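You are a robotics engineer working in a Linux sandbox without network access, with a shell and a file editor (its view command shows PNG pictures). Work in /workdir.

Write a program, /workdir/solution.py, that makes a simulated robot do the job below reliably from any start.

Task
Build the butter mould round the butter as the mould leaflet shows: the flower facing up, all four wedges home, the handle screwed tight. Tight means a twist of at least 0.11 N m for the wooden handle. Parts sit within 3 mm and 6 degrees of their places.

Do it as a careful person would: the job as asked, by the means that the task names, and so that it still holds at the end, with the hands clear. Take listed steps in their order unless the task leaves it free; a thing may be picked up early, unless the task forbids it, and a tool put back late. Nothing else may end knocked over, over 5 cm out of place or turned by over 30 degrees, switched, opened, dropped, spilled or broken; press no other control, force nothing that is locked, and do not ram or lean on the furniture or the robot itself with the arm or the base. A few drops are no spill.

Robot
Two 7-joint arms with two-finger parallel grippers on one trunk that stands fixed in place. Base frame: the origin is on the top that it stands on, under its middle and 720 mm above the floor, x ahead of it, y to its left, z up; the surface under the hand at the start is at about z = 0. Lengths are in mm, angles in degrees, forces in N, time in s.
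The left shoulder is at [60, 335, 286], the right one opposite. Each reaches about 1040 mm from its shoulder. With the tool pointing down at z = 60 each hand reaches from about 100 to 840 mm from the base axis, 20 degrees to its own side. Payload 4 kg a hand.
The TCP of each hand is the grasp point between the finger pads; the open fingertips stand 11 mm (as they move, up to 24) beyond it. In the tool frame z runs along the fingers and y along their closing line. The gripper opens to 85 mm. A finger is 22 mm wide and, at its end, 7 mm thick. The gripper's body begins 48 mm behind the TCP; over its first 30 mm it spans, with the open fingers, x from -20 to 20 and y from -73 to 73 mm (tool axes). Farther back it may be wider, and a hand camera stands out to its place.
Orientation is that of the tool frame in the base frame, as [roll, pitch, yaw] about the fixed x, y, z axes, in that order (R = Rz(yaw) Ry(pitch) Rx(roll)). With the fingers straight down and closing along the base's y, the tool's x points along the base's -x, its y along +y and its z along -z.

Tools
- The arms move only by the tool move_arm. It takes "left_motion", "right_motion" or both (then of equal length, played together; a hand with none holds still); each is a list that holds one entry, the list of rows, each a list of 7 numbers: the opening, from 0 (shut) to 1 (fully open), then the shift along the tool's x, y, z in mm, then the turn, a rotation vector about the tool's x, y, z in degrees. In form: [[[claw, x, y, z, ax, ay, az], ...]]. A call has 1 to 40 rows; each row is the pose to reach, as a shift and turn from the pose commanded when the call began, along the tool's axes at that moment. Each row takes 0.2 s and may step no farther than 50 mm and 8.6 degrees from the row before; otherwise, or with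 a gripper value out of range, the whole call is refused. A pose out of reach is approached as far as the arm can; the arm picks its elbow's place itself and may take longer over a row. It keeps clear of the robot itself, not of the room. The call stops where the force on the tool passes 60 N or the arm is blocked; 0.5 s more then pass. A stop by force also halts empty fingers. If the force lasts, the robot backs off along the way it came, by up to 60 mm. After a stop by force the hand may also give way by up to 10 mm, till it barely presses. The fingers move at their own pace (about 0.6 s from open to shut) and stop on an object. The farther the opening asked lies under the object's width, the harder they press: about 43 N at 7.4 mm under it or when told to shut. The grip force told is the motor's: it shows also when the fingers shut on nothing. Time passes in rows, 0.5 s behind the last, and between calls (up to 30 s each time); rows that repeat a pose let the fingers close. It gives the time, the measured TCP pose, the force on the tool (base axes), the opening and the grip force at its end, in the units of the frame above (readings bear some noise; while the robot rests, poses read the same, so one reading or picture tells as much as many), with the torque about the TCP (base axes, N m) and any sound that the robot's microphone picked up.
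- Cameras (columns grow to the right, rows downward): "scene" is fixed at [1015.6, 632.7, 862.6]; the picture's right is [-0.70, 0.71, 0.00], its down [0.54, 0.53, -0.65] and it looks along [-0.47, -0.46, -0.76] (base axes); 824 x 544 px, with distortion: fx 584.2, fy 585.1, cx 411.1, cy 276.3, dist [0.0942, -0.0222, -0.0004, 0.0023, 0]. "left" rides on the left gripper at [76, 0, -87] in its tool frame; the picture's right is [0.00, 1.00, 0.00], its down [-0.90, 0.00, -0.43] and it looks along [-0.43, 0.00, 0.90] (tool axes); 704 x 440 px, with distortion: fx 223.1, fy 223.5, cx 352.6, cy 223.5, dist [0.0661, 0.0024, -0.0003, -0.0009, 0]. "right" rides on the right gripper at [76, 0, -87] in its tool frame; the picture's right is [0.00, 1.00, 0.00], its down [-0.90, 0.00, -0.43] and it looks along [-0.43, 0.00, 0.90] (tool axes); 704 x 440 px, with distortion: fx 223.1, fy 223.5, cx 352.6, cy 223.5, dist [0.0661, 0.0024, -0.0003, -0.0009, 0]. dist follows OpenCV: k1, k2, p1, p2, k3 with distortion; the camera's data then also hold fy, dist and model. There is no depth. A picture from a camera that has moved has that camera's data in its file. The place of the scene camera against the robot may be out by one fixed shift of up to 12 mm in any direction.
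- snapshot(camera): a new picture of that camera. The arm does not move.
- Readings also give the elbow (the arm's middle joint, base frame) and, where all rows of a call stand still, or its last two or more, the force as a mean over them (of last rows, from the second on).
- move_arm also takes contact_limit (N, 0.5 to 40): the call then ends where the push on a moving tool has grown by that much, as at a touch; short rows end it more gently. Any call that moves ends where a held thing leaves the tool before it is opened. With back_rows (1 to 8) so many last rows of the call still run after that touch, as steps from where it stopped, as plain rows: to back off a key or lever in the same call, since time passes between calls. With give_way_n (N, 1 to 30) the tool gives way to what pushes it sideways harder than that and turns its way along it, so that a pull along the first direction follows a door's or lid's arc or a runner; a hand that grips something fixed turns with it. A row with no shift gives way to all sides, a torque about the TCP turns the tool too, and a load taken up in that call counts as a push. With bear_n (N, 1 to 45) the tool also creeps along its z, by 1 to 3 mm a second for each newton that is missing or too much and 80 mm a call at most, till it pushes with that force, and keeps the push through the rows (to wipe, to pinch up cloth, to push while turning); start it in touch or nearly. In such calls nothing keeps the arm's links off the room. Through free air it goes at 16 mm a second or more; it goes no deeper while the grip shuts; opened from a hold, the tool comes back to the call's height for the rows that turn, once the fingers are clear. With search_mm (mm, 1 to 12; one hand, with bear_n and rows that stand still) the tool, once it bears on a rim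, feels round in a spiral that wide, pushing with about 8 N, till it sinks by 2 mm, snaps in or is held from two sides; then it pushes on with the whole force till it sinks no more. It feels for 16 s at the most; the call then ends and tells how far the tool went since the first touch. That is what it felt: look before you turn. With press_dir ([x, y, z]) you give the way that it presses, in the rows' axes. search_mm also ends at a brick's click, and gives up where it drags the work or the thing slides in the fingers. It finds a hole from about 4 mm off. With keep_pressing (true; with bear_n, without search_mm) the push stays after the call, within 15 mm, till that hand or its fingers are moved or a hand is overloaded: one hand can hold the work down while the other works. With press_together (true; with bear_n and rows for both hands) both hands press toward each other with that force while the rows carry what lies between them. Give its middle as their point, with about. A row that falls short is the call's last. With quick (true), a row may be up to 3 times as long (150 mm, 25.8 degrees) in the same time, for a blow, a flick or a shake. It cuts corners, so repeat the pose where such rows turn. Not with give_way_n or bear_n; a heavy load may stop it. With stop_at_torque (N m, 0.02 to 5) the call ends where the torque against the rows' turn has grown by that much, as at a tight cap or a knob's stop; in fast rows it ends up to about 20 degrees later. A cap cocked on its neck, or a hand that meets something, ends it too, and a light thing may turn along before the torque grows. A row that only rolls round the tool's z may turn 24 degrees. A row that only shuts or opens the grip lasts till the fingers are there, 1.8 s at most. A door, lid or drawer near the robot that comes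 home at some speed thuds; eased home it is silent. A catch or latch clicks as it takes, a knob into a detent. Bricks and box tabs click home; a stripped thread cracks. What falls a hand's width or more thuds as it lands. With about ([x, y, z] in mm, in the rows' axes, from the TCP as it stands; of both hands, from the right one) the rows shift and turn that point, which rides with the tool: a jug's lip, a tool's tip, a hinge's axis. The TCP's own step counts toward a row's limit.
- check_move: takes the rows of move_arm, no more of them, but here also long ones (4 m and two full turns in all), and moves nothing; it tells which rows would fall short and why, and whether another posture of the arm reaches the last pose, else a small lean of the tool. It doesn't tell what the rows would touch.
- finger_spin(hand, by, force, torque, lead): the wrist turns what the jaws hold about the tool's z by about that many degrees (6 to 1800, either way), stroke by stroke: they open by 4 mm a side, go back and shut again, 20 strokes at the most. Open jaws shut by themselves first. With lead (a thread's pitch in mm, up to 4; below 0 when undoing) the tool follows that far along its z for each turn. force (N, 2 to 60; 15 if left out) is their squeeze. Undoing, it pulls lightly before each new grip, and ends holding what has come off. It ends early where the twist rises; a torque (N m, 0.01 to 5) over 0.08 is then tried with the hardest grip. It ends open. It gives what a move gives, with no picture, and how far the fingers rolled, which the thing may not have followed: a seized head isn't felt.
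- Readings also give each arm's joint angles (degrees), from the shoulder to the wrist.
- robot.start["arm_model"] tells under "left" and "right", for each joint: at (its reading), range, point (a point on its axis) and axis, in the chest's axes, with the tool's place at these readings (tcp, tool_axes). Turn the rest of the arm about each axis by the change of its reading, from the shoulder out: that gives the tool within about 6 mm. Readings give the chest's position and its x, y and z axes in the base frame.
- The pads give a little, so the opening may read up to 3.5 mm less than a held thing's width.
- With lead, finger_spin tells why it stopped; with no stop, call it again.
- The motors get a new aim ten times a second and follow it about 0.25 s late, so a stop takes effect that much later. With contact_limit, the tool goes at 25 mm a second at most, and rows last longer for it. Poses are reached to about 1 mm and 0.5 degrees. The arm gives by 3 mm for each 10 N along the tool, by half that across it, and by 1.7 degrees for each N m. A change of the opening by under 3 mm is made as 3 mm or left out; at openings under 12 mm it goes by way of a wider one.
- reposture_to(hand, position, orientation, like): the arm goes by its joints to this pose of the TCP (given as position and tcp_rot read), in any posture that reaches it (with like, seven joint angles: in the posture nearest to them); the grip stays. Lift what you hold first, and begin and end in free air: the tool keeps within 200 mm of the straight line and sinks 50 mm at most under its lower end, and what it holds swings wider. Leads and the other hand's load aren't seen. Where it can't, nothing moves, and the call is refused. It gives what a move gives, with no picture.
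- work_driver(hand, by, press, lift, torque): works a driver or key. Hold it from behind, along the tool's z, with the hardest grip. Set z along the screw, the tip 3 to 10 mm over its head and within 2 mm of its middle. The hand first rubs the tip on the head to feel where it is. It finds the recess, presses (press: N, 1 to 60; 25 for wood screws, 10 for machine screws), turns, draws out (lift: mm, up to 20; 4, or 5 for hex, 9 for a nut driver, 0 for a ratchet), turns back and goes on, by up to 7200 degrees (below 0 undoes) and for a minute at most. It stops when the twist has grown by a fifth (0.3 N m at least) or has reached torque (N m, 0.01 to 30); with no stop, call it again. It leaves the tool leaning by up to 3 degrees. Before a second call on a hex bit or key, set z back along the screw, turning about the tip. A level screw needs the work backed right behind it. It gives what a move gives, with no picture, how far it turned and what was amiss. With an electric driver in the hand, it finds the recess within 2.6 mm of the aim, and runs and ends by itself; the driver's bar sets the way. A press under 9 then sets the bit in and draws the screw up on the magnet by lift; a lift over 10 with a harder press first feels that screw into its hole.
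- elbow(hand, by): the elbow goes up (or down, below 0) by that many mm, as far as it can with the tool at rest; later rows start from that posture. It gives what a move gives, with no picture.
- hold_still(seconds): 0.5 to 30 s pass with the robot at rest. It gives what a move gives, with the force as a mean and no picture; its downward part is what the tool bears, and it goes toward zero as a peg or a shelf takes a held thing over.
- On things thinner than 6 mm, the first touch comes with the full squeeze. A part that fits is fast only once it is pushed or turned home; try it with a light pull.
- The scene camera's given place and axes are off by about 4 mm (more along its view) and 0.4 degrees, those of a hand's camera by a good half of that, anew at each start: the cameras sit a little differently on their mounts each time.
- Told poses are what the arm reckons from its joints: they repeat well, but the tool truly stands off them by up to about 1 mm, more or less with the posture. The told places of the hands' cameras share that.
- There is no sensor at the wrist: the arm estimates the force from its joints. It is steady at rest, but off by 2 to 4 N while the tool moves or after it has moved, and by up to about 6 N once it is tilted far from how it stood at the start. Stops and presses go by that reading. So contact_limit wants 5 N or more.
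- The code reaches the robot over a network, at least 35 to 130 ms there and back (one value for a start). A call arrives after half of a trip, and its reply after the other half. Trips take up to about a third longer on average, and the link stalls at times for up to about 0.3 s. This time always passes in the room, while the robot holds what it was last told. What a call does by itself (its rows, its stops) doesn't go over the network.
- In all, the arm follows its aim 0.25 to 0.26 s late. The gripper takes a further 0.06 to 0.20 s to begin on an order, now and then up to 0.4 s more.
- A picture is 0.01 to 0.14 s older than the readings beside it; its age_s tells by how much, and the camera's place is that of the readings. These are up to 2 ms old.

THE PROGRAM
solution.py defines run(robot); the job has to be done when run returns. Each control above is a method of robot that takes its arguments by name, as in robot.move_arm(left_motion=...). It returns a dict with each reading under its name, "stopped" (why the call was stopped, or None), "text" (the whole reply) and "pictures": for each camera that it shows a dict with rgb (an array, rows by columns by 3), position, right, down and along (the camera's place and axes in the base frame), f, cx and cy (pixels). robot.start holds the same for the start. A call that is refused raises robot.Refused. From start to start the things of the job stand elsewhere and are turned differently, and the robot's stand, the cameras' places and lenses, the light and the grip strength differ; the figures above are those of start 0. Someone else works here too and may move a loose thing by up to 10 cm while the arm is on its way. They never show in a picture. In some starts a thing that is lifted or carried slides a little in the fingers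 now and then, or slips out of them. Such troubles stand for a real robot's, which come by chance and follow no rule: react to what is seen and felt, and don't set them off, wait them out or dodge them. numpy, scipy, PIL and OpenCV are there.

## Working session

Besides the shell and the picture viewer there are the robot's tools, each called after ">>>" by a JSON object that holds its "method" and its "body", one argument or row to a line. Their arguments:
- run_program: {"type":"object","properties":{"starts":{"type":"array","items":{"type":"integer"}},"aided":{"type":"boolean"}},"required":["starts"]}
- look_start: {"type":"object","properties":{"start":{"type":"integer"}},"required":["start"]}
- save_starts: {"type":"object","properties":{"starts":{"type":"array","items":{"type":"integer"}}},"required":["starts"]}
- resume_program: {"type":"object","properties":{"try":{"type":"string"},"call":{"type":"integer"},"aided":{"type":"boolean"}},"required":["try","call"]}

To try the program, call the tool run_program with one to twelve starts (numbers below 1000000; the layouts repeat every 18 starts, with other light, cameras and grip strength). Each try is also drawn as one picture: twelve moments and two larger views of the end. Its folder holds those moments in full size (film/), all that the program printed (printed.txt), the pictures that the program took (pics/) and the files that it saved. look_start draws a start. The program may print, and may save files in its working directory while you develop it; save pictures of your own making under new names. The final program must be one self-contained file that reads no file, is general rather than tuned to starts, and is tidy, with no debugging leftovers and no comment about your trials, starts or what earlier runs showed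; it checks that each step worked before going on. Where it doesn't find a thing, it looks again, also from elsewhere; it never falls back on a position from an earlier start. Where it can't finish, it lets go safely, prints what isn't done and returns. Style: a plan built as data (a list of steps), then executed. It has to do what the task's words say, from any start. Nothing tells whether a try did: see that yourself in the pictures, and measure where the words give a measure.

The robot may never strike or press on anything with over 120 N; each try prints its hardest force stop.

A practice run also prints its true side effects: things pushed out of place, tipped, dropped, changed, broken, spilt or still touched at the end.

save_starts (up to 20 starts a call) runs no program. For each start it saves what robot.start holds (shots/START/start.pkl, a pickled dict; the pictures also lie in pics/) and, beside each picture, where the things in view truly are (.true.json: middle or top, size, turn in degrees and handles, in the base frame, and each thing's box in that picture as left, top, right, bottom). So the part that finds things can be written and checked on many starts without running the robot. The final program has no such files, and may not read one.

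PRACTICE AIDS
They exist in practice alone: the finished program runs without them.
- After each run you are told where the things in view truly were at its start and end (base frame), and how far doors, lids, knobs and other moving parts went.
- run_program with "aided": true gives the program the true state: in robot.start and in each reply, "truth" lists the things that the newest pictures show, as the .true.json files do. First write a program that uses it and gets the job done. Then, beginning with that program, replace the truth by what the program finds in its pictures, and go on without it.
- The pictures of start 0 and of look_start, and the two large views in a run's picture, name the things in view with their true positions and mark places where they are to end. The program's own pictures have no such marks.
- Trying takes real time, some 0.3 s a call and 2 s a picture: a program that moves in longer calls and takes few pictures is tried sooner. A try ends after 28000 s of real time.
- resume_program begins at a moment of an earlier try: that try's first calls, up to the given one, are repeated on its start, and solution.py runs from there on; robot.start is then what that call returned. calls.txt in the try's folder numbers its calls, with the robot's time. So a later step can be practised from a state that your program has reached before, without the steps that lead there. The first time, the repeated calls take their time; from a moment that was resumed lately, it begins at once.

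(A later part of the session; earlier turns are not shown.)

View /workdir/v/m1.png

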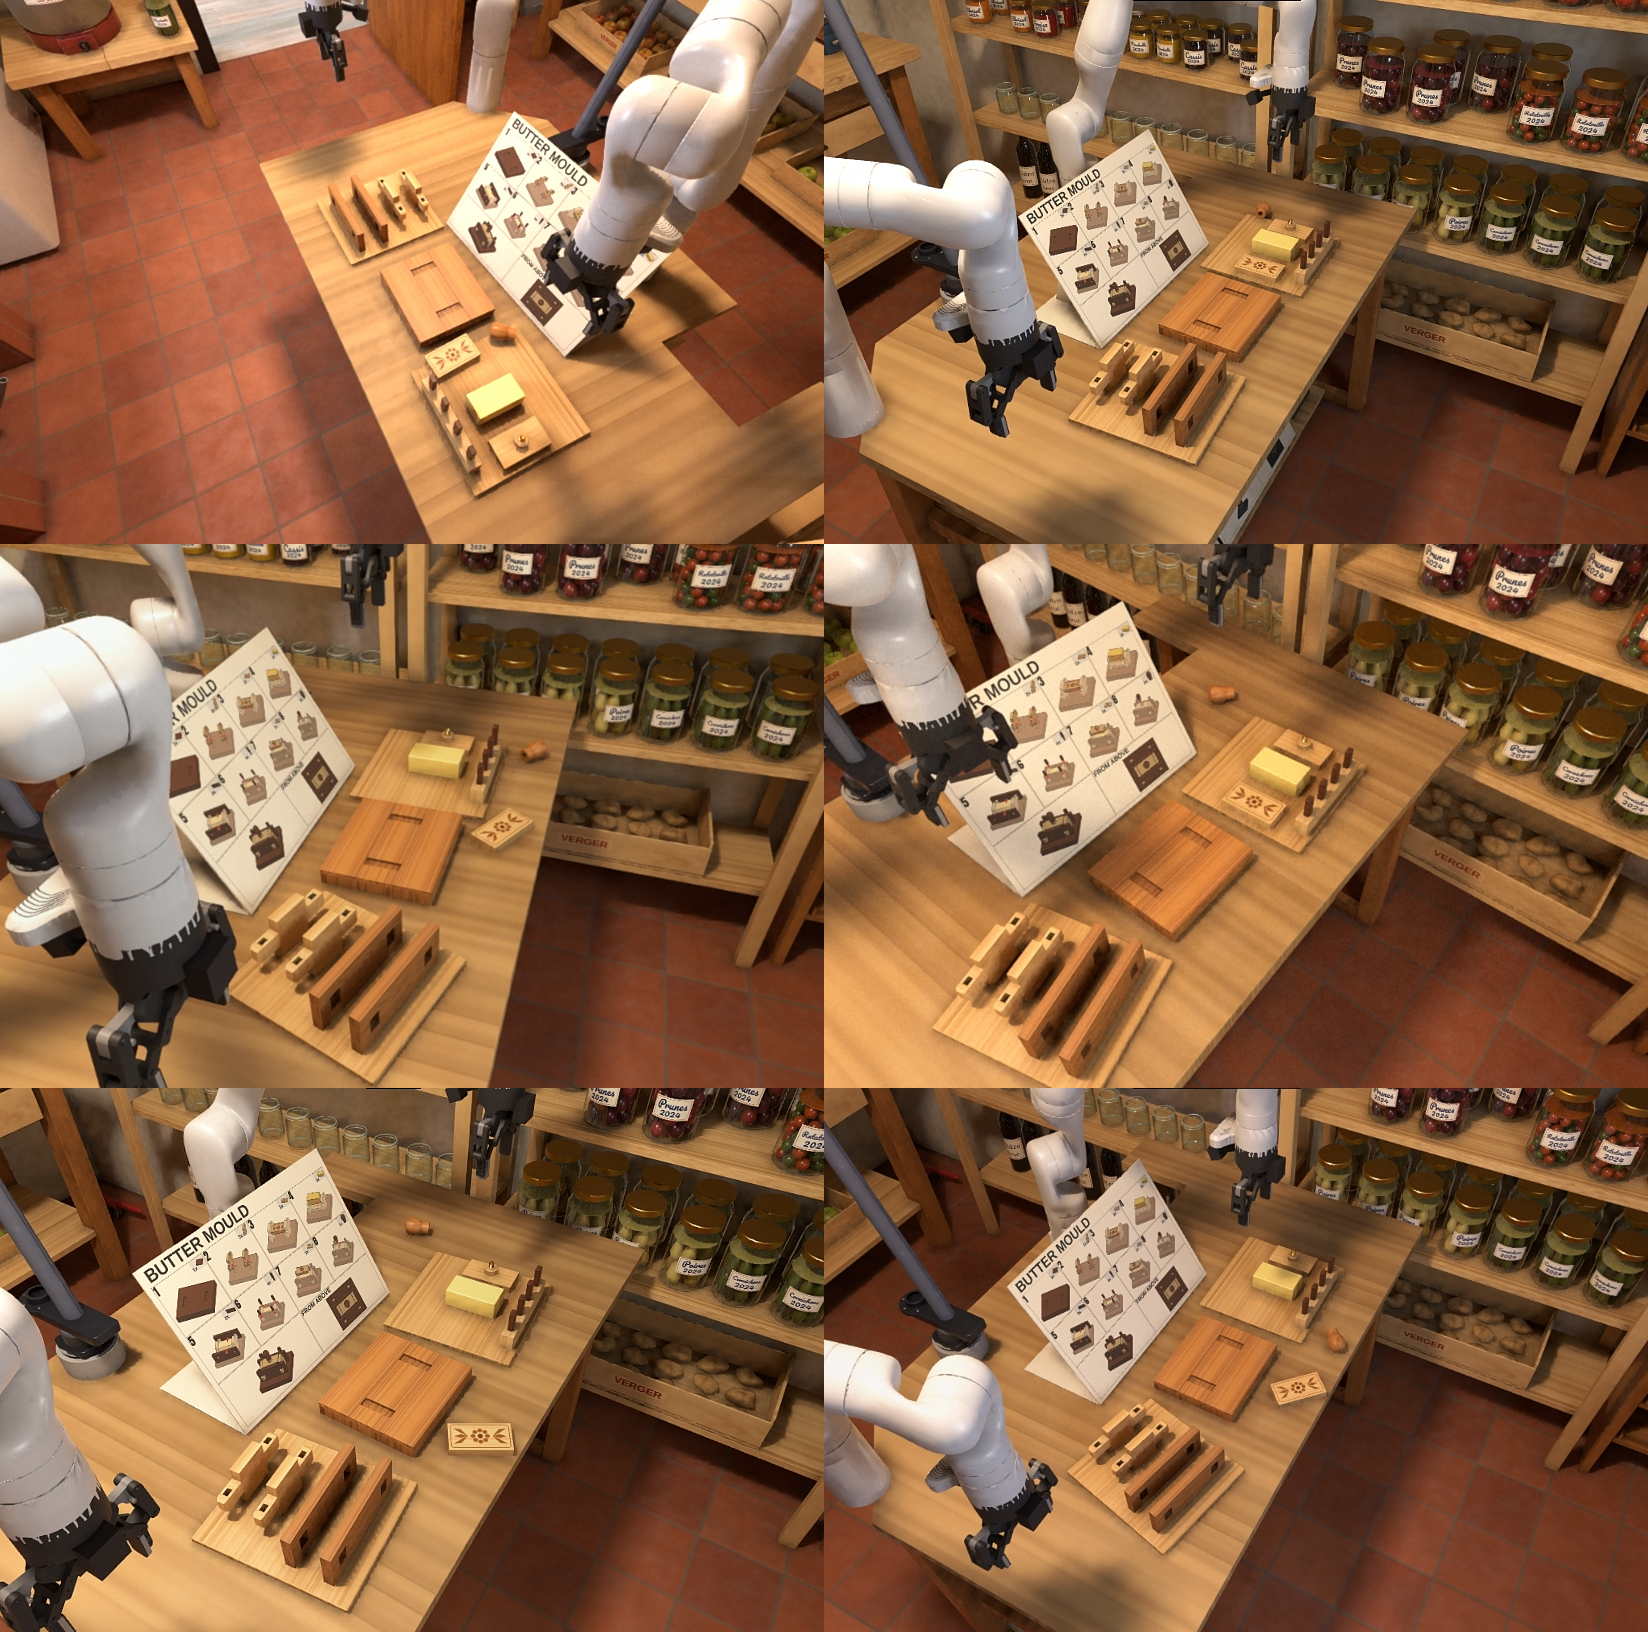

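View /workdir/v/m2.png

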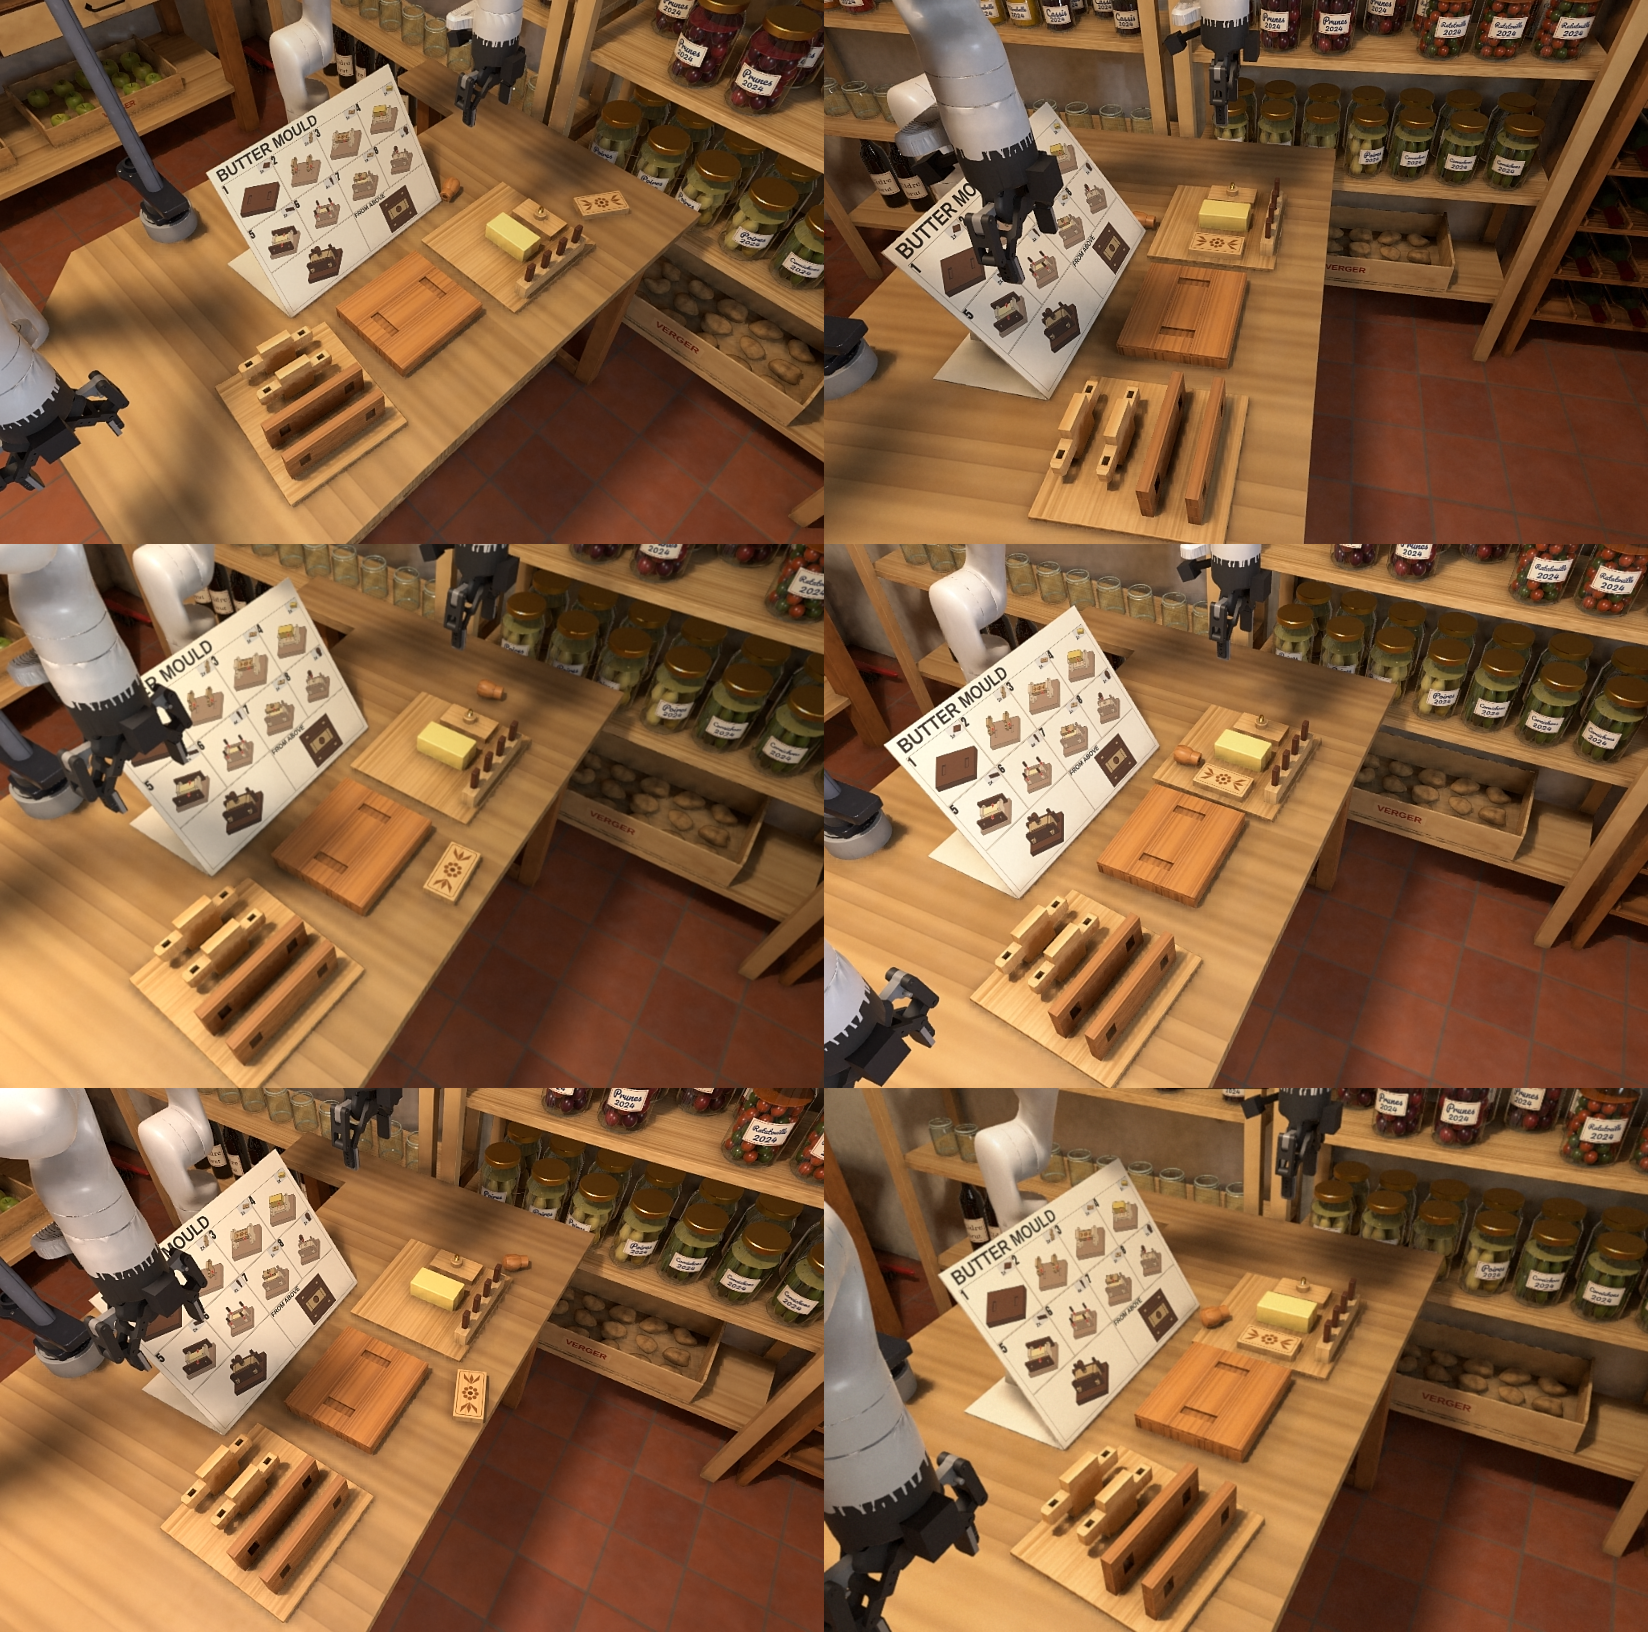

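```bash
cd /workdir; cat > solution.py <<'EOF'
import numpy as np, os, pickle, sys
from scipy.spatial.transform import Rotation as Rot
def Rof(rpy): return Rot.from_euler('xyz', rpy, degrees=True).as_matrix()
def down(yaw=0, tilt=0):
    return Rot.from_euler('z',yaw,degrees=True).as_matrix()@np.diag([-1.,1,-1])@Rot.from_euler('y',tilt,degrees=True).as_matrix()
class A:
    def __init__(s, robot): s.r=robot; s.last=robot.start
    def pose(s,h): return np.array(s.last[h+'_position']), Rof(s.last[h+'_tcp_rot'])
    def go(s,h,p,R,claw=1,**k):
        p0,R0=s.pose(h)
        d=R0.T@(np.array(p)-p0); rv=Rot.from_matrix(R0.T@R).as_rotvec(degrees=True)
        n=int(max(1,np.ceil(np.linalg.norm(d)/40),np.ceil(np.linalg.norm(rv)/8)))
        rows=[[claw,*(d*(i+1)/n),*(rv*(i+1)/n)] for i in range(n)]
        rows=[[float(x) for x in r] for r in rows]
        s.last=s.r.move_arm(**{h+'_motion':[rows]},**k)
        print('GO',h,np.round(p),'->',s.last[h+'_position'],s.last[h+'_tcp_rot'],s.last[h+'_joint angles'],s.last['stopped'],list(s.last.get('pictures',{})))
        return s.last
def run(robot):
    print(os.getcwd(), __file__ if '__file__' in globals() else None, [a for a in dir(robot) if not a.startswith('_')])
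    a=A(robot)
    print(robot.start.get('truth'))
    r=a.go('left',[520,400,330],down(0))
    print(r['text']); print(r.keys())
    print(robot.check_move(left_motion=[[[1,0,0,0,0,0,90],[1,0,0,0,0,0,-90]]]))
    r=robot.snapshot(camera='left'); print(r['text'], r.keys())
    for yaw in (-90,-180): a.go('left',[520,300,330],down(yaw))
    for y in (330,230,120):
        for x,z in ((385,130),(330,210)):
            a.go('left',[x,y,z],down(-180,-25))
            robot.snapshot(camera='left')
EOF
```

```text
(no output)
```

>>> {"method": "run_program", "body": {
  "starts": [0],
  "aided": true
}}

```text
start 0: the program ran to its end; ended at 21 s after 17 calls; force stops 0; side effects: none; picture: runs/002_start0/film.png
truly, at the start (base frame, mm): mould end middle [483.0, -60.0, 46.0], turned 164.0 degrees; mould side middle [598.0, -92.0, 43.0], turned 74.0 degrees; mould end middle [425.0, -43.0, 46.0], turned 164.0 degrees; mould side middle [541.0, -76.0, 43.0], turned 74.0 degrees; locking wedge middle [609.0, 394.0, 47.0], turned 92.0 degrees; locking wedge middle [607.0, 440.0, 47.0], turned 92.0 degrees; locking wedge middle [605.0, 486.0, 47.0], turned 92.0 degrees; locking wedge middle [604.0, 532.0, 47.0], turned 92.0 degrees; flower plate middle [365.0, 507.0, 16.0], turned -97.0 degrees; cold butter block middle [509.0, 459.0, 29.0], turned -178.0 degrees; mould lid middle [506.0, 544.0, 32.0], turned -178.0 degrees; wooden handle middle [619.0, 345.0, 27.0], turned 100.0 degrees; butter board middle [501.0, 459.0, 21.0], turned 92.0 degrees; mould wall board middle [517.0, -69.0, 5.0], turned 74.0 degrees; mould base middle [500.0, 200.0, 15.0], turned 90.0 degrees; mould leaflet middle [246.0, 214.0, 133.0], turned 90.0 degrees
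truly, at the end (base frame, mm): mould end middle [483.0, -60.0, 46.0], turned 164.0 degrees; mould side middle [598.0, -92.0, 43.0], turned 74.0 degrees; mould end middle [425.0, -43.0, 46.0], turned 164.0 degrees; mould side middle [541.0, -76.0, 43.0], turned 74.0 degrees; locking wedge middle [609.0, 394.0, 47.0], turned 92.0 degrees; locking wedge middle [607.0, 440.0, 47.0], turned 92.0 degrees; locking wedge middle [605.0, 486.0, 47.0], turned 92.0 degrees; locking wedge middle [604.0, 532.0, 47.0], turned 92.0 degrees; flower plate middle [365.0, 507.0, 16.0], turned -97.0 degrees; cold butter block middle [509.0, 459.0, 29.0], turned -178.0 degrees; mould lid middle [506.0, 544.0, 32.0], turned -178.0 degrees; wooden handle middle [619.0, 345.0, 27.0], turned 100.0 degrees; mould leaflet middle [246.0, 214.0, 133.0], turned 90.0 degrees; mould base middle [500.0, 200.0, 15.0], turned 90.0 degrees; mould wall board middle [517.0, -69.0, 5.0], turned 74.0 degrees; butter board middle [501.0, 459.0, 21.0], turned 92.0 degrees
0, 70.0], 'yaw': 92.0, 'tilt': 0, 'foot_top_z': [12.0, 82.0]}, {'name': 'locking wedge', 'centre': [605.0, 486.0, 47.0], 'size': [16.0, 10.0, 70.0], 'yaw': 92.0, 'tilt': 0, 'foot_top_z': [12.0, 82.0]}, {'name': 'locking wedge', 'centre': [604.0, 532.0, 47.0], 'size': [16.0, 10.0, 70.0], 'yaw': 92.0, 'tilt': 0, 'foot_top_z': [12.0, 82.0]}, {'name': 'flower plate', 'centre': [365.0, 507.0, 16.0], 'size': [102.0, 54.0, 16.0], 'yaw': -97.0, 'tilt': 13, 'foot_top_z': [0.0, 32.0]}, {'name': 'cold butter block', 'centre': [509.0, 459.0, 29.0], 'size': [100.0, 52.0, 38.0], 'yaw': -178.0, 'tilt': 0, 'foot_top_z': [10.0, 48.0]}, {'name': 'mould lid', 'centre': [506.0, 544.0, 32.0], 'size': [102.0, 54.0, 43.0], 'yaw': -178.0, 'tilt': 0, 'foot_top_z':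 [10.0, 53.0]}, {'name': 'wooden handle', 'centre': [619.0, 345.0, 27.0], 'size': [36.0, 36.0, 52.0], 'yaw': 100.0, 'tilt': 86, 'foot_top_z': [5.0, 49.0]}, {'name': 'butter board', 'centre': [501.0, 459.0, 21.0], 'size': [250.0, 250.0, 42.0], 'yaw': 92.0, 'tilt': 0, 'foot_top_z': [0.0, 42.0]}, {'name': 'mould base', 'centre': [500.0, 200.0, 15.0], 'size': [200.0, 180.0, 30.0], 'yaw': 90.0, 'tilt': 0, 'foot_top_z': [0.0, 30.0]}, {'name': 'mould wall board', 'centre': [517.0, -69.0, 5.0], 'size': [220.0, 250.0, 10.0], 'yaw': 74.0, 'tilt': 0, 'foot_top_z': [0.0, 10.0]}, {'name': 'mould leaflet', 'centre': [246.0, 214.0, 133.0], 'size': [420.0, 193.0, 265.0], 'yaw': 90.0, 'tilt': 0, 'foot_top_z': [0.0, 265.0]}], 'pictures': {}}
taken dict_keys(['stopped', 'text', 'taken', 'truth', 'pictures'])
GO left [520 300 330] -> [520.5, 299.0, 330.0] [179.8, 0.1, 90.0] [9.2, 20.6, 8.4, 76.9, -3.0, 82.6, -91.0] None []
GO left [520 300 330] -> [519.8, 299.8, 330.1] [-179.9, 0.1, -0.2] [-1.8, 21.2, -8.2, 76.2, 3.0, 82.9, -6.1] None []
GO left [385 330 130] -> [384.0, 329.5, 129.4] [179.9, 25.2, 0.4] [-5.6, 34.5, -8.0, 101.3, 3.7, 69.7, -4.5] None []
GO left [330 330 210] -> [330.5, 330.5, 210.5] [-180.0, 25.0, -0.1] [-6.9, 21.2, -8.8, 105.7, 2.4, 78.3, -3.0] None []
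GO left [385 230 130] -> [384.5, 229.1, 130.7] [-180.0, 25.0, -0.2] [5.2, 35.7, -10.8, 99.0, -0.1, 70.0, -15.2] None []
GO left [330 230 210] -> [330.4, 229.6, 208.7] [-180.0, 25.0, -0.1] [4.9, 23.1, -12.3, 103.5, -2.4, 77.9, -16.1] None []
GO left [385 120 130] -> [385.2, 119.3, 129.6] [179.9, 24.9, 0.2] [16.5, 39.6, -12.9, 91.6, -3.7, 71.7, -26.5] None []
GO left [330 120 210] -> [329.4, 121.0, 211.1] [-179.8, 24.8, -0.1] [17.5, 27.4, -14.7, 96.0, -6.0, 78.7, -29.5] None []
```

```bash
cd /workdir; ls -R runs/002_start0 | head -60; cut -c1-600 runs/002_start0/printed.txt; cat runs/002_start0/calls.txt | cut -c1-200
```

```text
runs/002_start0:
calls.txt
film
film.png
pics
printed.txt
solution.py

runs/002_start0/film:
00_0s.png
01_0s.png
02_6s.png
03_6s.png
04_6s.png
05_11s.png
06_11s.png
07_18s.png
08_18s.png
09_18s.png
10_21s.png
11_21s.png

runs/002_start0/pics:
000_left.json
000_left.png
000_right.json
000_right.png
000_scene.json
000_scene.png
003_left.json
003_left.png
009_left.json
009_left.png
011_left.json
011_left.png
013_left.json
013_left.png
016_left.json
016_left.png
018_left.json
018_left.png
020_left.json
020_left.png
/workdir/runs/002_start0 solution.py ['Refused', 'start']
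[{'name': 'mould end', 'centre': [483.0, -60.0, 46.0], 'size': [16.0, 134.0, 71.0], 'yaw': 164.0, 'tilt': 0, 'foot_top_z': [10.0, 81.0]}, {'name': 'mould side', 'centre': [598.0, -92.0, 43.0], 'size': [176.0, 16.0, 65.0], 'yaw': 74.0, 'tilt': 0, 'foot_top_z': [10.0, 75.0]}, {'name': 'mould end', 'centre': [425.0, -43.0, 46.0], 'size': [16.0, 134.0, 71.0], 'yaw': 164.0, 'tilt': 0, 'foot_top_z': [10.0, 81.0]}, {'name': 'mould side', 'centre': [541.0, -76.0, 43.0], 'size': [176.0, 16.0, 65.0], 'yaw': 74.0, 'tilt': 0, 'foot_top_z': [10.0, 75.0]}, {'name': 'locking wedge', 'centre': [609.0, 394.0, 
GO left [520 400 330] -> [520.0, 401.3, 330.3] [179.9, 0.0, 180.0] [9.1, 22.2, 27.8, 76.4, -10.2, 83.9, -162.0] None []
t: 2.0
left_position: [520.0, 401.3, 330.3]
left_tcp_rot: [179.9, 0.0, 180.0]
left_ft_force: [-0.8, -0.7, -0.5]
left_wrist_torque: [0.17, -0.34, 0.0]
left_gripper_width: 85.2
left_grasp_force: 0.0
left_joint angles: [9.1, 22.2, 27.8, 76.4, -10.2, 83.9, -162.0]
left_elbow: [220.9, 309.9, 674.0]
right_position: [498.5, -334.7, 274.9]
right_tcp_rot: [179.9, 0.0, 180.0]
right_ft_force: [-0.1, 0.1, 0.0]
right_wrist_torque: [-0.01, -0.02, -0.01]
right_gripper_width: 85.2
right_grasp_force: 0.1
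right_joint angles: [29.7, 22.7, 44.3, 89.9, -16.3, 74.2, -163.1]
right_elbow: [208.1, -253.9, 672.0]
left joints allow a turn about the tool's z of: [360.0, -50.0]
chest position: [0.0, -0.2, 285.8]
chest axes: [[1.0, 0.0, 0.0], [0.0, 1.0, 0.0], [0.0, 0.0, 1.0]]
dict_keys(['stopped', 'text', 't', 'left_position', 'left_tcp_rot', 'left_ft_force', 'left_wrist_torque', 'left_gripper_width', 'left_grasp_force', 'left_joint angles', 'left_elbow', 'right_position', 'right_tcp_rot', 'right_ft_force', 'right_wrist_torque', 'right_gripper_width', 'right_grasp_force', 'right_joint angles', 'right_elbow', "left joints allow a turn about the tool's z of", 'chest position', 'chest axes', 'truth', 'pictures'])
{'stopped': None, 'text': 'left hand would fall short: row 2 (row 2: joint 6, 7 at its end (1 is at the shoulder); short by 1.0 mm and 34.0 degrees; another posture of the arm reaches the last pose)', 'left hand would fall short': 'row 2 (row 2: joint 6, 7 at its end (1 is at the shoulder); short by 1.0 mm and 34.0 degrees; another posture of the arm reaches the last pose)', 'truth': [{'name': 'mould end', 'centre': [483.0, -60.0, 46.0], 'size': [16.0, 134.0, 71.0], 'yaw': 164.0, 'tilt': 0, 'foot_top_z': [10.0, 81.0]}, {'name': 'mould side', 'centre': [598.0, -92.0, 43.0], 'size': [176.0, 16.0
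taken dict_keys(['stopped', 'text', 'taken', 'truth', 'pictures'])
GO left [520 300 330] -> [520.5, 299.0, 330.0] [179.8, 0.1, 90.0] [9.2, 20.6, 8.4, 76.9, -3.0, 82.6, -91.0] None []
GO left [520 300 330] -> [519.8, 299.8, 330.1] [-179.9, 0.1, -0.2] [-1.8, 21.2, -8.2, 76.2, 3.0, 82.9, -6.1] None []
GO left [385 330 130] -> [384.0, 329.5, 129.4] [179.9, 25.2, 0.4] [-5.6, 34.5, -8.0, 101.3, 3.7, 69.7, -4.5] None []
GO left [330 330 210] -> [330.5, 330.5, 210.5] [-180.0, 25.0, -0.1] [-6.9, 21.2, -8.8, 105.7, 2.4, 78.3, -3.0] None []
GO left [385 230 130] -> [384.5, 229.1, 130.7] [-180.0, 25.0, -0.2] [5.2, 35.7, -10.8, 99.0, -0.1, 70.0, -15.2] None []
GO left [330 230 210] -> [330.4, 229.6, 208.7] [-180.0, 25.0, -0.1] [4.9, 23.1, -12.3, 103.5, -2.4, 77.9, -16.1] None []
GO left [385 120 130] -> [385.2, 119.3, 129.6] [179.9, 24.9, 0.2] [16.5, 39.6, -12.9, 91.6, -3.7, 71.7, -26.5] None []
GO left [330 120 210] -> [329.4, 121.0, 211.1] [-179.8, 24.8, -0.1] [17.5, 27.4, -14.7, 96.0, -6.0, 78.7, -29.5] None []
1 2.0 s move_arm
2 2.1 s check_move
3 2.3 s snapshot
4 6.1 s move_arm
5 9.1 s move_arm
6 11.1 s move_arm
7 11.2 s snapshot
8 13.2 s move_arm
9 13.4 s snapshot
10 15.6 s move_arm
11 15.7 s snapshot
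12 17.7 s move_arm
13 17.8 s snapshot
14 19.4 s move_arm
15 19.6 s snapshot
16 20.8 s move_arm
17 21.0 s snapshot
```

View /workdir/runs/002_start0/film.png

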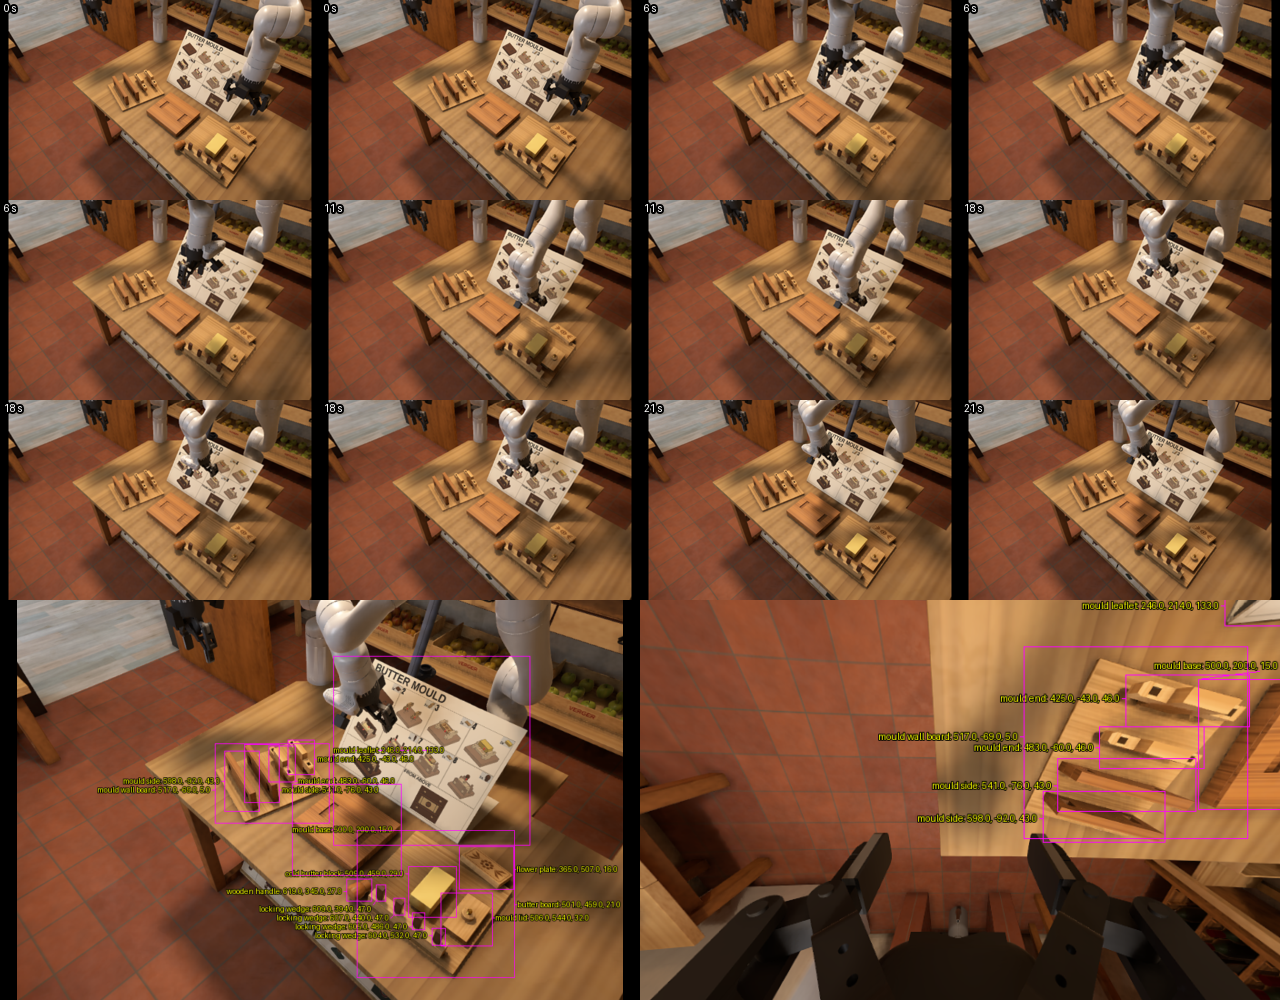

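```bash
cd /workdir; python3 -c "
import cv2,numpy as np
ims=[cv2.rotate(cv2.imread(f'runs/002_start0/pics/{i:03d}_left.png'),cv2.ROTATE_180) for i in (9,11,13,16,18,20)]
cv2.imwrite(f'v/a.png',np.vstack([np.hstack(ims[j:j+2]) for j in (0,2,4)]))
"
```

```text
(no output)
```

View /workdir/v/a.png

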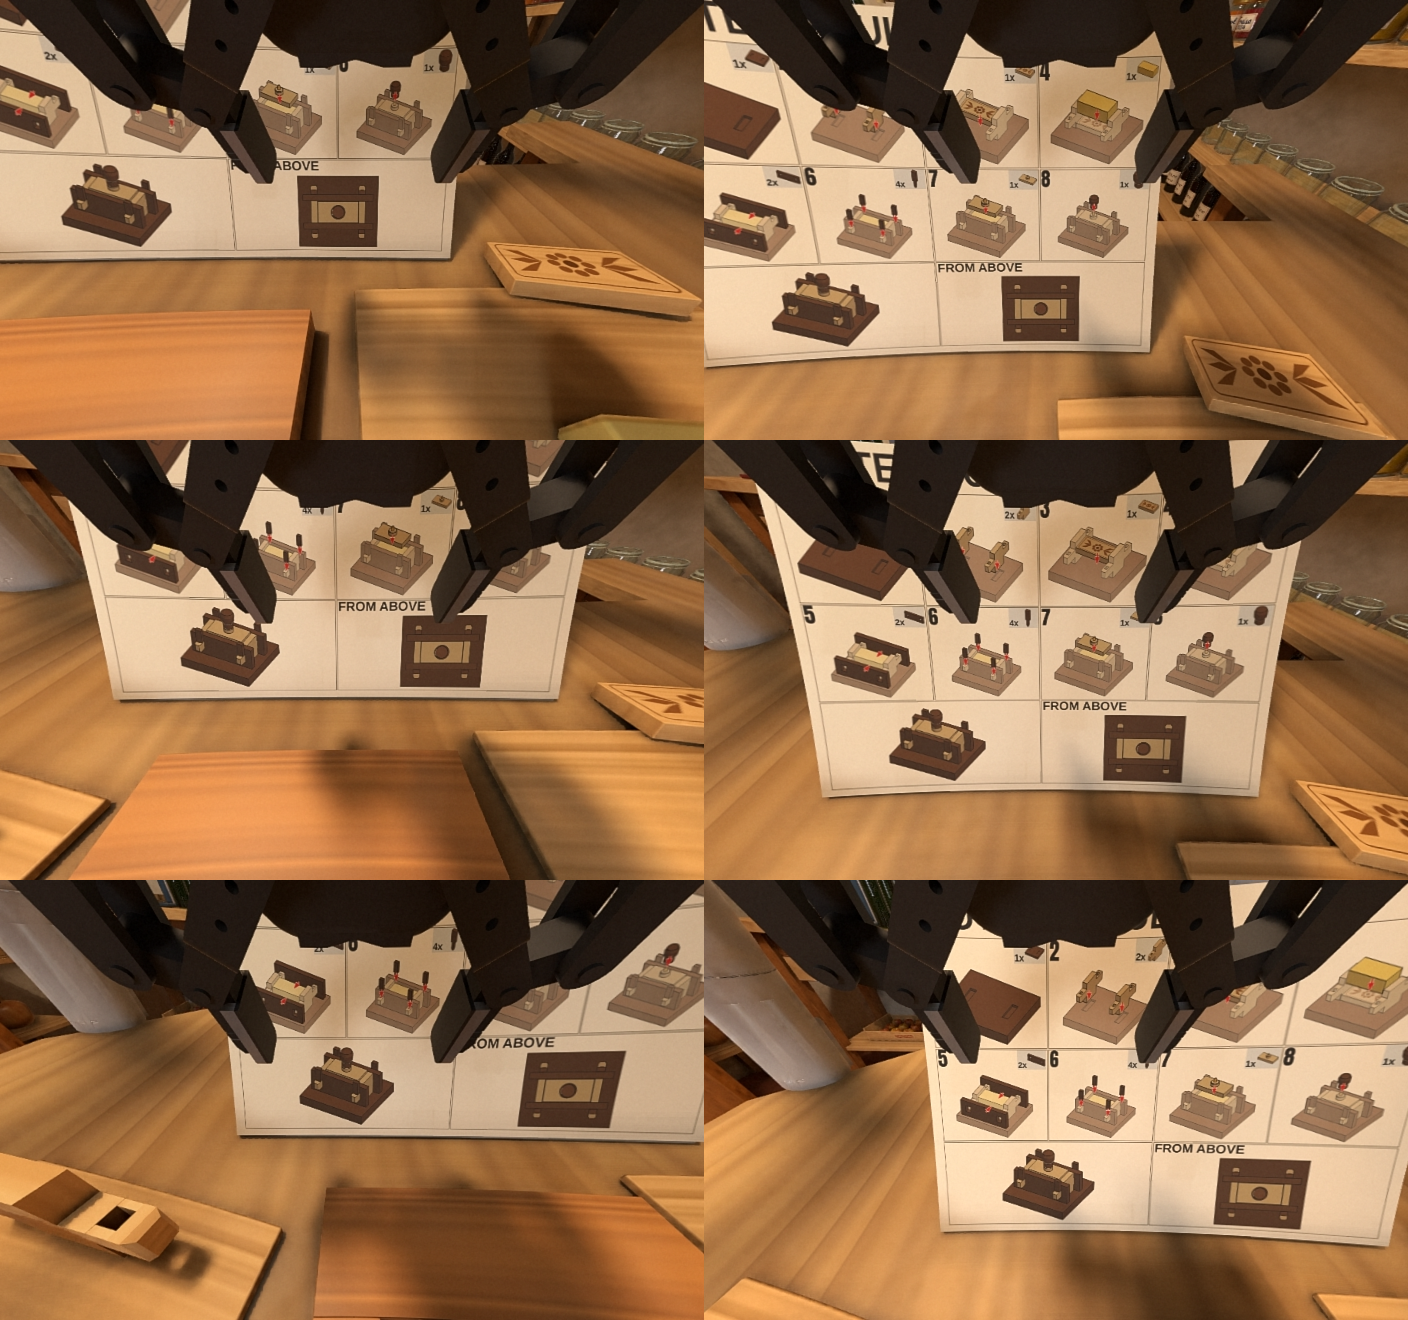

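```bash
cd /workdir; cat > devlib.py <<'EOF'
import numpy as np, os, pickle, sys
from scipy.spatial.transform import Rotation as Rot
def Rof(rpy): return Rot.from_euler('xyz', rpy, degrees=True).as_matrix()
def down(yaw=0, tilt=0, side=0):
    return Rot.from_euler('z',yaw,degrees=True).as_matrix()@np.diag([-1.,1,-1])@Rot.from_euler('y',tilt,degrees=True).as_matrix()@Rot.from_euler('x',side,degrees=True).as_matrix()
class A:
    def __init__(s, robot): s.r=robot; s.last=robot.start; s.n=0
    def pose(s,h): return np.array(s.last[h+'_position']), Rof(s.last[h+'_tcp_rot'])
    def go(s,h,p,R,claw=1,**k):
        p0,R0=s.pose(h)
        d=R0.T@(np.array(p)-p0); rv=Rot.from_matrix(R0.T@R).as_rotvec(degrees=True)
        n=int(max(1,np.ceil(np.linalg.norm(d)/40),np.ceil(np.linalg.norm(rv)/8)))
        rows=[[claw,*(d*(i+1)/n),*(rv*(i+1)/n)] for i in range(n)]
        rows=[[float(x) for x in r] for r in rows]
        s.last=s.r.move_arm(**{h+'_motion':[rows]},**k)
        print('GO',h,np.round(p),'->',s.last[h+'_position'],s.last[h+'_tcp_rot'],s.last[h+'_joint angles'],s.last['stopped'])
        return s.last
    def snap(s,h,name):
        r=s.r.snapshot(camera=h)
        pickle.dump(dict(pic=r['pictures'][h],read={k:v for k,v in s.last.items() if k!='pictures'},truth=r.get('truth')),open(f'{name}.pkl','wb'))
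        import cv2; cv2.imwrite(f'{name}.png',r['pictures'][h]['rgb'][...,::-1])
EOF
cat > solution.py <<'EOF'
import sys; sys.path.insert(0,'/workdir')
from devlib import *
def run(robot):
    a=A(robot)
    # right hand: walls
    a.go('right',[500,-70,250],down(0))
    a.snap('right','w0')
    a.go('right',[500,-60,120],down(-16)); a.snap('right','w1')
    a.go('right',[570,-85,110],down(-16)); a.snap('right','w2')
    a.go('right',[420,-45,130],down(-16,-20)); a.snap('right','w3')
    a.go('right',[500,-70,200],down(-90))
    a.go('right',[455,-50,110],down(-106)); a.snap('right','w4')
    a.go('right',[500,-70,200],down(-196))
    a.go('right',[620,-98,110],down(-196,-30)); a.snap('right','w5')
    a.go('right',[635,-102,40],down(-196,-30)); a.snap('right','w6')
    a.go('right',[620,-98,110],down(-196,-30))
    a.go('right',[500,-70,200],down(-196))
    a.go('right',[440,-47,110],down(-196,-30)); a.snap('right','w7')
    a.go('right',[500,-70,200],down(-90))
    a.go('right',[420,-60,200],down(-50,0))
    a.go('right',[385,-70,50],down(-50,-10)); a.snap('right','w8')
    a.go('right',[385,-90,200],down(-50,0))
    a.go('right',[500,-335,275],down(-50))
    # left hand
    a.go('left',[540,200,275],down(0))
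    a.go('left',[540,200,130],down(0)); a.snap('left','b0')
    a.go('left',[520,200,200],down(-90))
    a.go('left',[500,200,80],down(-90)); a.snap('left','b1')
    a.go('left',[500,230,60],down(-90)); a.snap('left','b2')
    a.go('left',[520,200,200],down(-90))
    a.go('left',[620,440,200],down(0))
    a.go('left',[620,420,110],down(0)); a.snap('left','k0')
    a.go('left',[530,540,90],down(0)); a.snap('left','k1')
    a.go('left',[600,440,200],down(-90))
    a.go('left',[610,470,110],down(-90)); a.snap('left','k2')
    a.go('left',[600,440,200],down(-180))
    a.go('left',[610,420,110],down(-180,-20)); a.snap('left','k3')
    a.go('left',[645,420,60],down(-180,-30)); a.snap('left','k4')
    a.go('left',[645,345,80],down(-180,-30)); a.snap('left','k5')
    a.go('left',[600,440,200],down(-180))
    for i,(y,x,z) in enumerate([(165,285,190),(265,285,190),(70,325,120),(165,325,120),(265,325,120),(110,362,50),(300,362,50)]):
        a.go('left',[x+60,y,z+60],down(-180,-40))
        a.go('left',[x+5,y,z+30],down(-180,-50)); a.snap('left',f'l{i}')
        a.go('left',[x+60,y,z+60],down(-180,-40))
EOF
```

```text
(no output)
```

>>> {"method": "run_program", "body": {
  "starts": [0],
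  "aided": true
}}

```text
start 0: the program ran to its end; ended at 89 s after 79 calls; force stops 0; side effects: none; picture: runs/003_start0/film.png
truly, at the start (base frame, mm): mould end middle [483.0, -60.0, 46.0], turned 164.0 degrees; mould side middle [598.0, -92.0, 43.0], turned 74.0 degrees; mould end middle [425.0, -43.0, 46.0], turned 164.0 degrees; mould side middle [541.0, -76.0, 43.0], turned 74.0 degrees; locking wedge middle [609.0, 394.0, 47.0], turned 92.0 degrees; locking wedge middle [607.0, 440.0, 47.0], turned 92.0 degrees; locking wedge middle [605.0, 486.0, 47.0], turned 92.0 degrees; locking wedge middle [604.0, 532.0, 47.0], turned 92.0 degrees; flower plate middle [365.0, 507.0, 16.0], turned -97.0 degrees; cold butter block middle [509.0, 459.0, 29.0], turned -178.0 degrees; mould lid middle [506.0, 544.0, 32.0], turned -178.0 degrees; wooden handle middle [619.0, 345.0, 27.0], turned 100.0 degrees; butter board middle [501.0, 459.0, 21.0], turned 92.0 degrees; mould wall board middle [517.0, -69.0, 5.0], turned 74.0 degrees; mould base middle [500.0, 200.0, 15.0], turned 90.0 degrees; mould leaflet middle [246.0, 214.0, 133.0], turned 90.0 degrees
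truly, at the end (base frame, mm): mould end middle [483.0, -60.0, 46.0], turned 164.0 degrees; mould side middle [598.0, -92.0, 43.0], turned 74.0 degrees; mould end middle [425.0, -43.0, 46.0], turned 164.0 degrees; mould side middle [541.0, -76.0, 43.0], turned 74.0 degrees; locking wedge middle [609.0, 394.0, 47.0], turned 92.0 degrees; locking wedge middle [607.0, 440.0, 47.0], turned 92.0 degrees; locking wedge middle [605.0, 486.0, 47.0], turned 92.0 degrees; locking wedge middle [604.0, 532.0, 47.0], turned 92.0 degrees; flower plate middle [365.0, 507.0, 16.0], turned -97.0 degrees; cold butter block middle [509.0, 459.0, 29.0], turned -178.0 degrees; mould lid middle [506.0, 544.0, 32.0], turned -178.0 degrees; wooden handle middle [619.0, 345.0, 27.0], turned 100.0 degrees; mould base middle [500.0, 200.0, 15.0], turned 90.0 degrees; mould leaflet middle [281.0, 199.0, 133.0], turned 92.0 degrees; butter board middle [501.0, 459.0, 21.0], turned 92.0 degrees; mould wall board middle [517.0, -69.0, 5.0], turned 74.0 degrees
439.3, 194.8] [179.7, 0.3, 0.0] [-11.7, 38.1, 0.1, 72.9, -0.3, 69.4, 11.9] None
GO left [345 165 250] -> [343.8, 165.5, 249.3] [-179.7, 40.1, -0.2] [15.3, 34.1, -5.8, 84.4, -10.0, 99.6, -19.2] None
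GO left [290 165 220] -> [290.1, 165.4, 220.7] [179.9, 49.9, 0.0] [14.9, 37.4, -6.8, 92.7, -12.8, 97.2, -18.2] None
GO left [345 165 250] -> [345.6, 165.3, 250.2] [-179.9, 39.7, 0.3] [15.1, 33.9, -5.7, 84.3, -10.3, 99.4, -19.5] None
GO left [345 265 250] -> [344.4, 263.5, 249.3] [179.8, 40.1, -0.2] [5.4, 31.2, -3.4, 89.4, -4.1, 99.1, -8.0] None
GO left [290 265 220] -> [289.5, 265.2, 220.2] [180.0, 50.3, 0.1] [5.3, 35.1, -3.7, 97.6, -5.1, 97.2, -7.6] None
GO left [345 265 250] -> [344.2, 265.7, 249.8] [-179.9, 39.9, 0.1] [5.4, 31.0, -3.2, 89.5, -4.0, 99.0, -8.0] None
GO left [385  70 180] -> [384.7, 69.8, 179.6] [-179.8, 39.9, 0.1] [23.0, 47.8, -6.5, 71.5, -13.3, 96.5, -26.3] None
GO left [330  70 150] -> [329.6, 70.3, 150.0] [179.9, 50.2, 0.0] [22.5, 51.7, -8.3, 78.3, -16.5, 95.2, -25.0] None
GO left [385  70 180] -> [385.7, 69.8, 180.9] [-179.8, 39.9, 0.0] [23.0, 47.8, -6.6, 71.2, -13.2, 96.8, -26.3] None
GO left [385 165 180] -> [384.6, 165.5, 179.4] [179.8, 39.9, 0.0] [14.4, 43.3, -5.1, 80.8, -8.9, 93.9, -16.8] None
GO left [330 165 150] -> [329.9, 164.7, 150.4] [179.8, 49.9, -0.2] [14.3, 47.7, -6.1, 87.2, -11.0, 92.9, -16.0] None
GO left [385 165 180] -> [385.8, 164.9, 180.1] [-179.8, 40.4, 0.1] [14.5, 43.8, -5.0, 80.0, -8.9, 94.8, -17.1] None
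GO left [385 265 180] -> [384.1, 265.3, 179.4] [179.8, 39.6, -0.1] [5.2, 40.7, -2.8, 86.1, -3.4, 92.6, -6.9] None
GO left [330 265 150] -> [330.2, 265.1, 149.0] [-179.8, 50.0, 0.0] [5.3, 45.7, -3.1, 92.1, -4.1, 91.9, -6.7] None
GO left [385 265 180] -> [386.5, 264.4, 180.8] [179.6, 40.1, -0.4] [5.2, 41.2, -2.8, 85.1, -3.4, 93.6, -6.7] None
GO left [422 110 110] -> [422.1, 111.1, 110.1] [-179.8, 40.1, 0.0] [18.7, 55.3, -5.2, 69.7, -10.3, 92.6, -20.0] None
GO left [367 110  80] -> [366.6, 109.6, 79.5] [179.9, 49.8, 0.3] [18.4, 59.7, -6.6, 75.2, -12.8, 91.7, -19.4] None
GO left [422 110 110] -> [422.5, 109.6, 109.8] [-179.6, 40.3, 0.2] [18.9, 55.7, -5.1, 69.1, -10.3, 93.0, -20.3] None
GO left [422 300 110] -> [421.8, 300.4, 109.5] [179.7, 40.0, -0.2] [2.1, 50.6, -1.3, 80.6, -1.3, 88.8, -2.7] None
GO left [367 300  80] -> [366.8, 299.5, 79.9] [-180.0, 49.7, -0.1] [2.3, 55.4, -1.4, 85.7, -1.6, 88.5, -2.8] None
GO left [422 300 110] -> [422.4, 300.5, 110.1] [-179.9, 40.2, 0.1] [2.3, 50.7, -1.1, 80.2, -1.2, 89.2, -2.9] None
```

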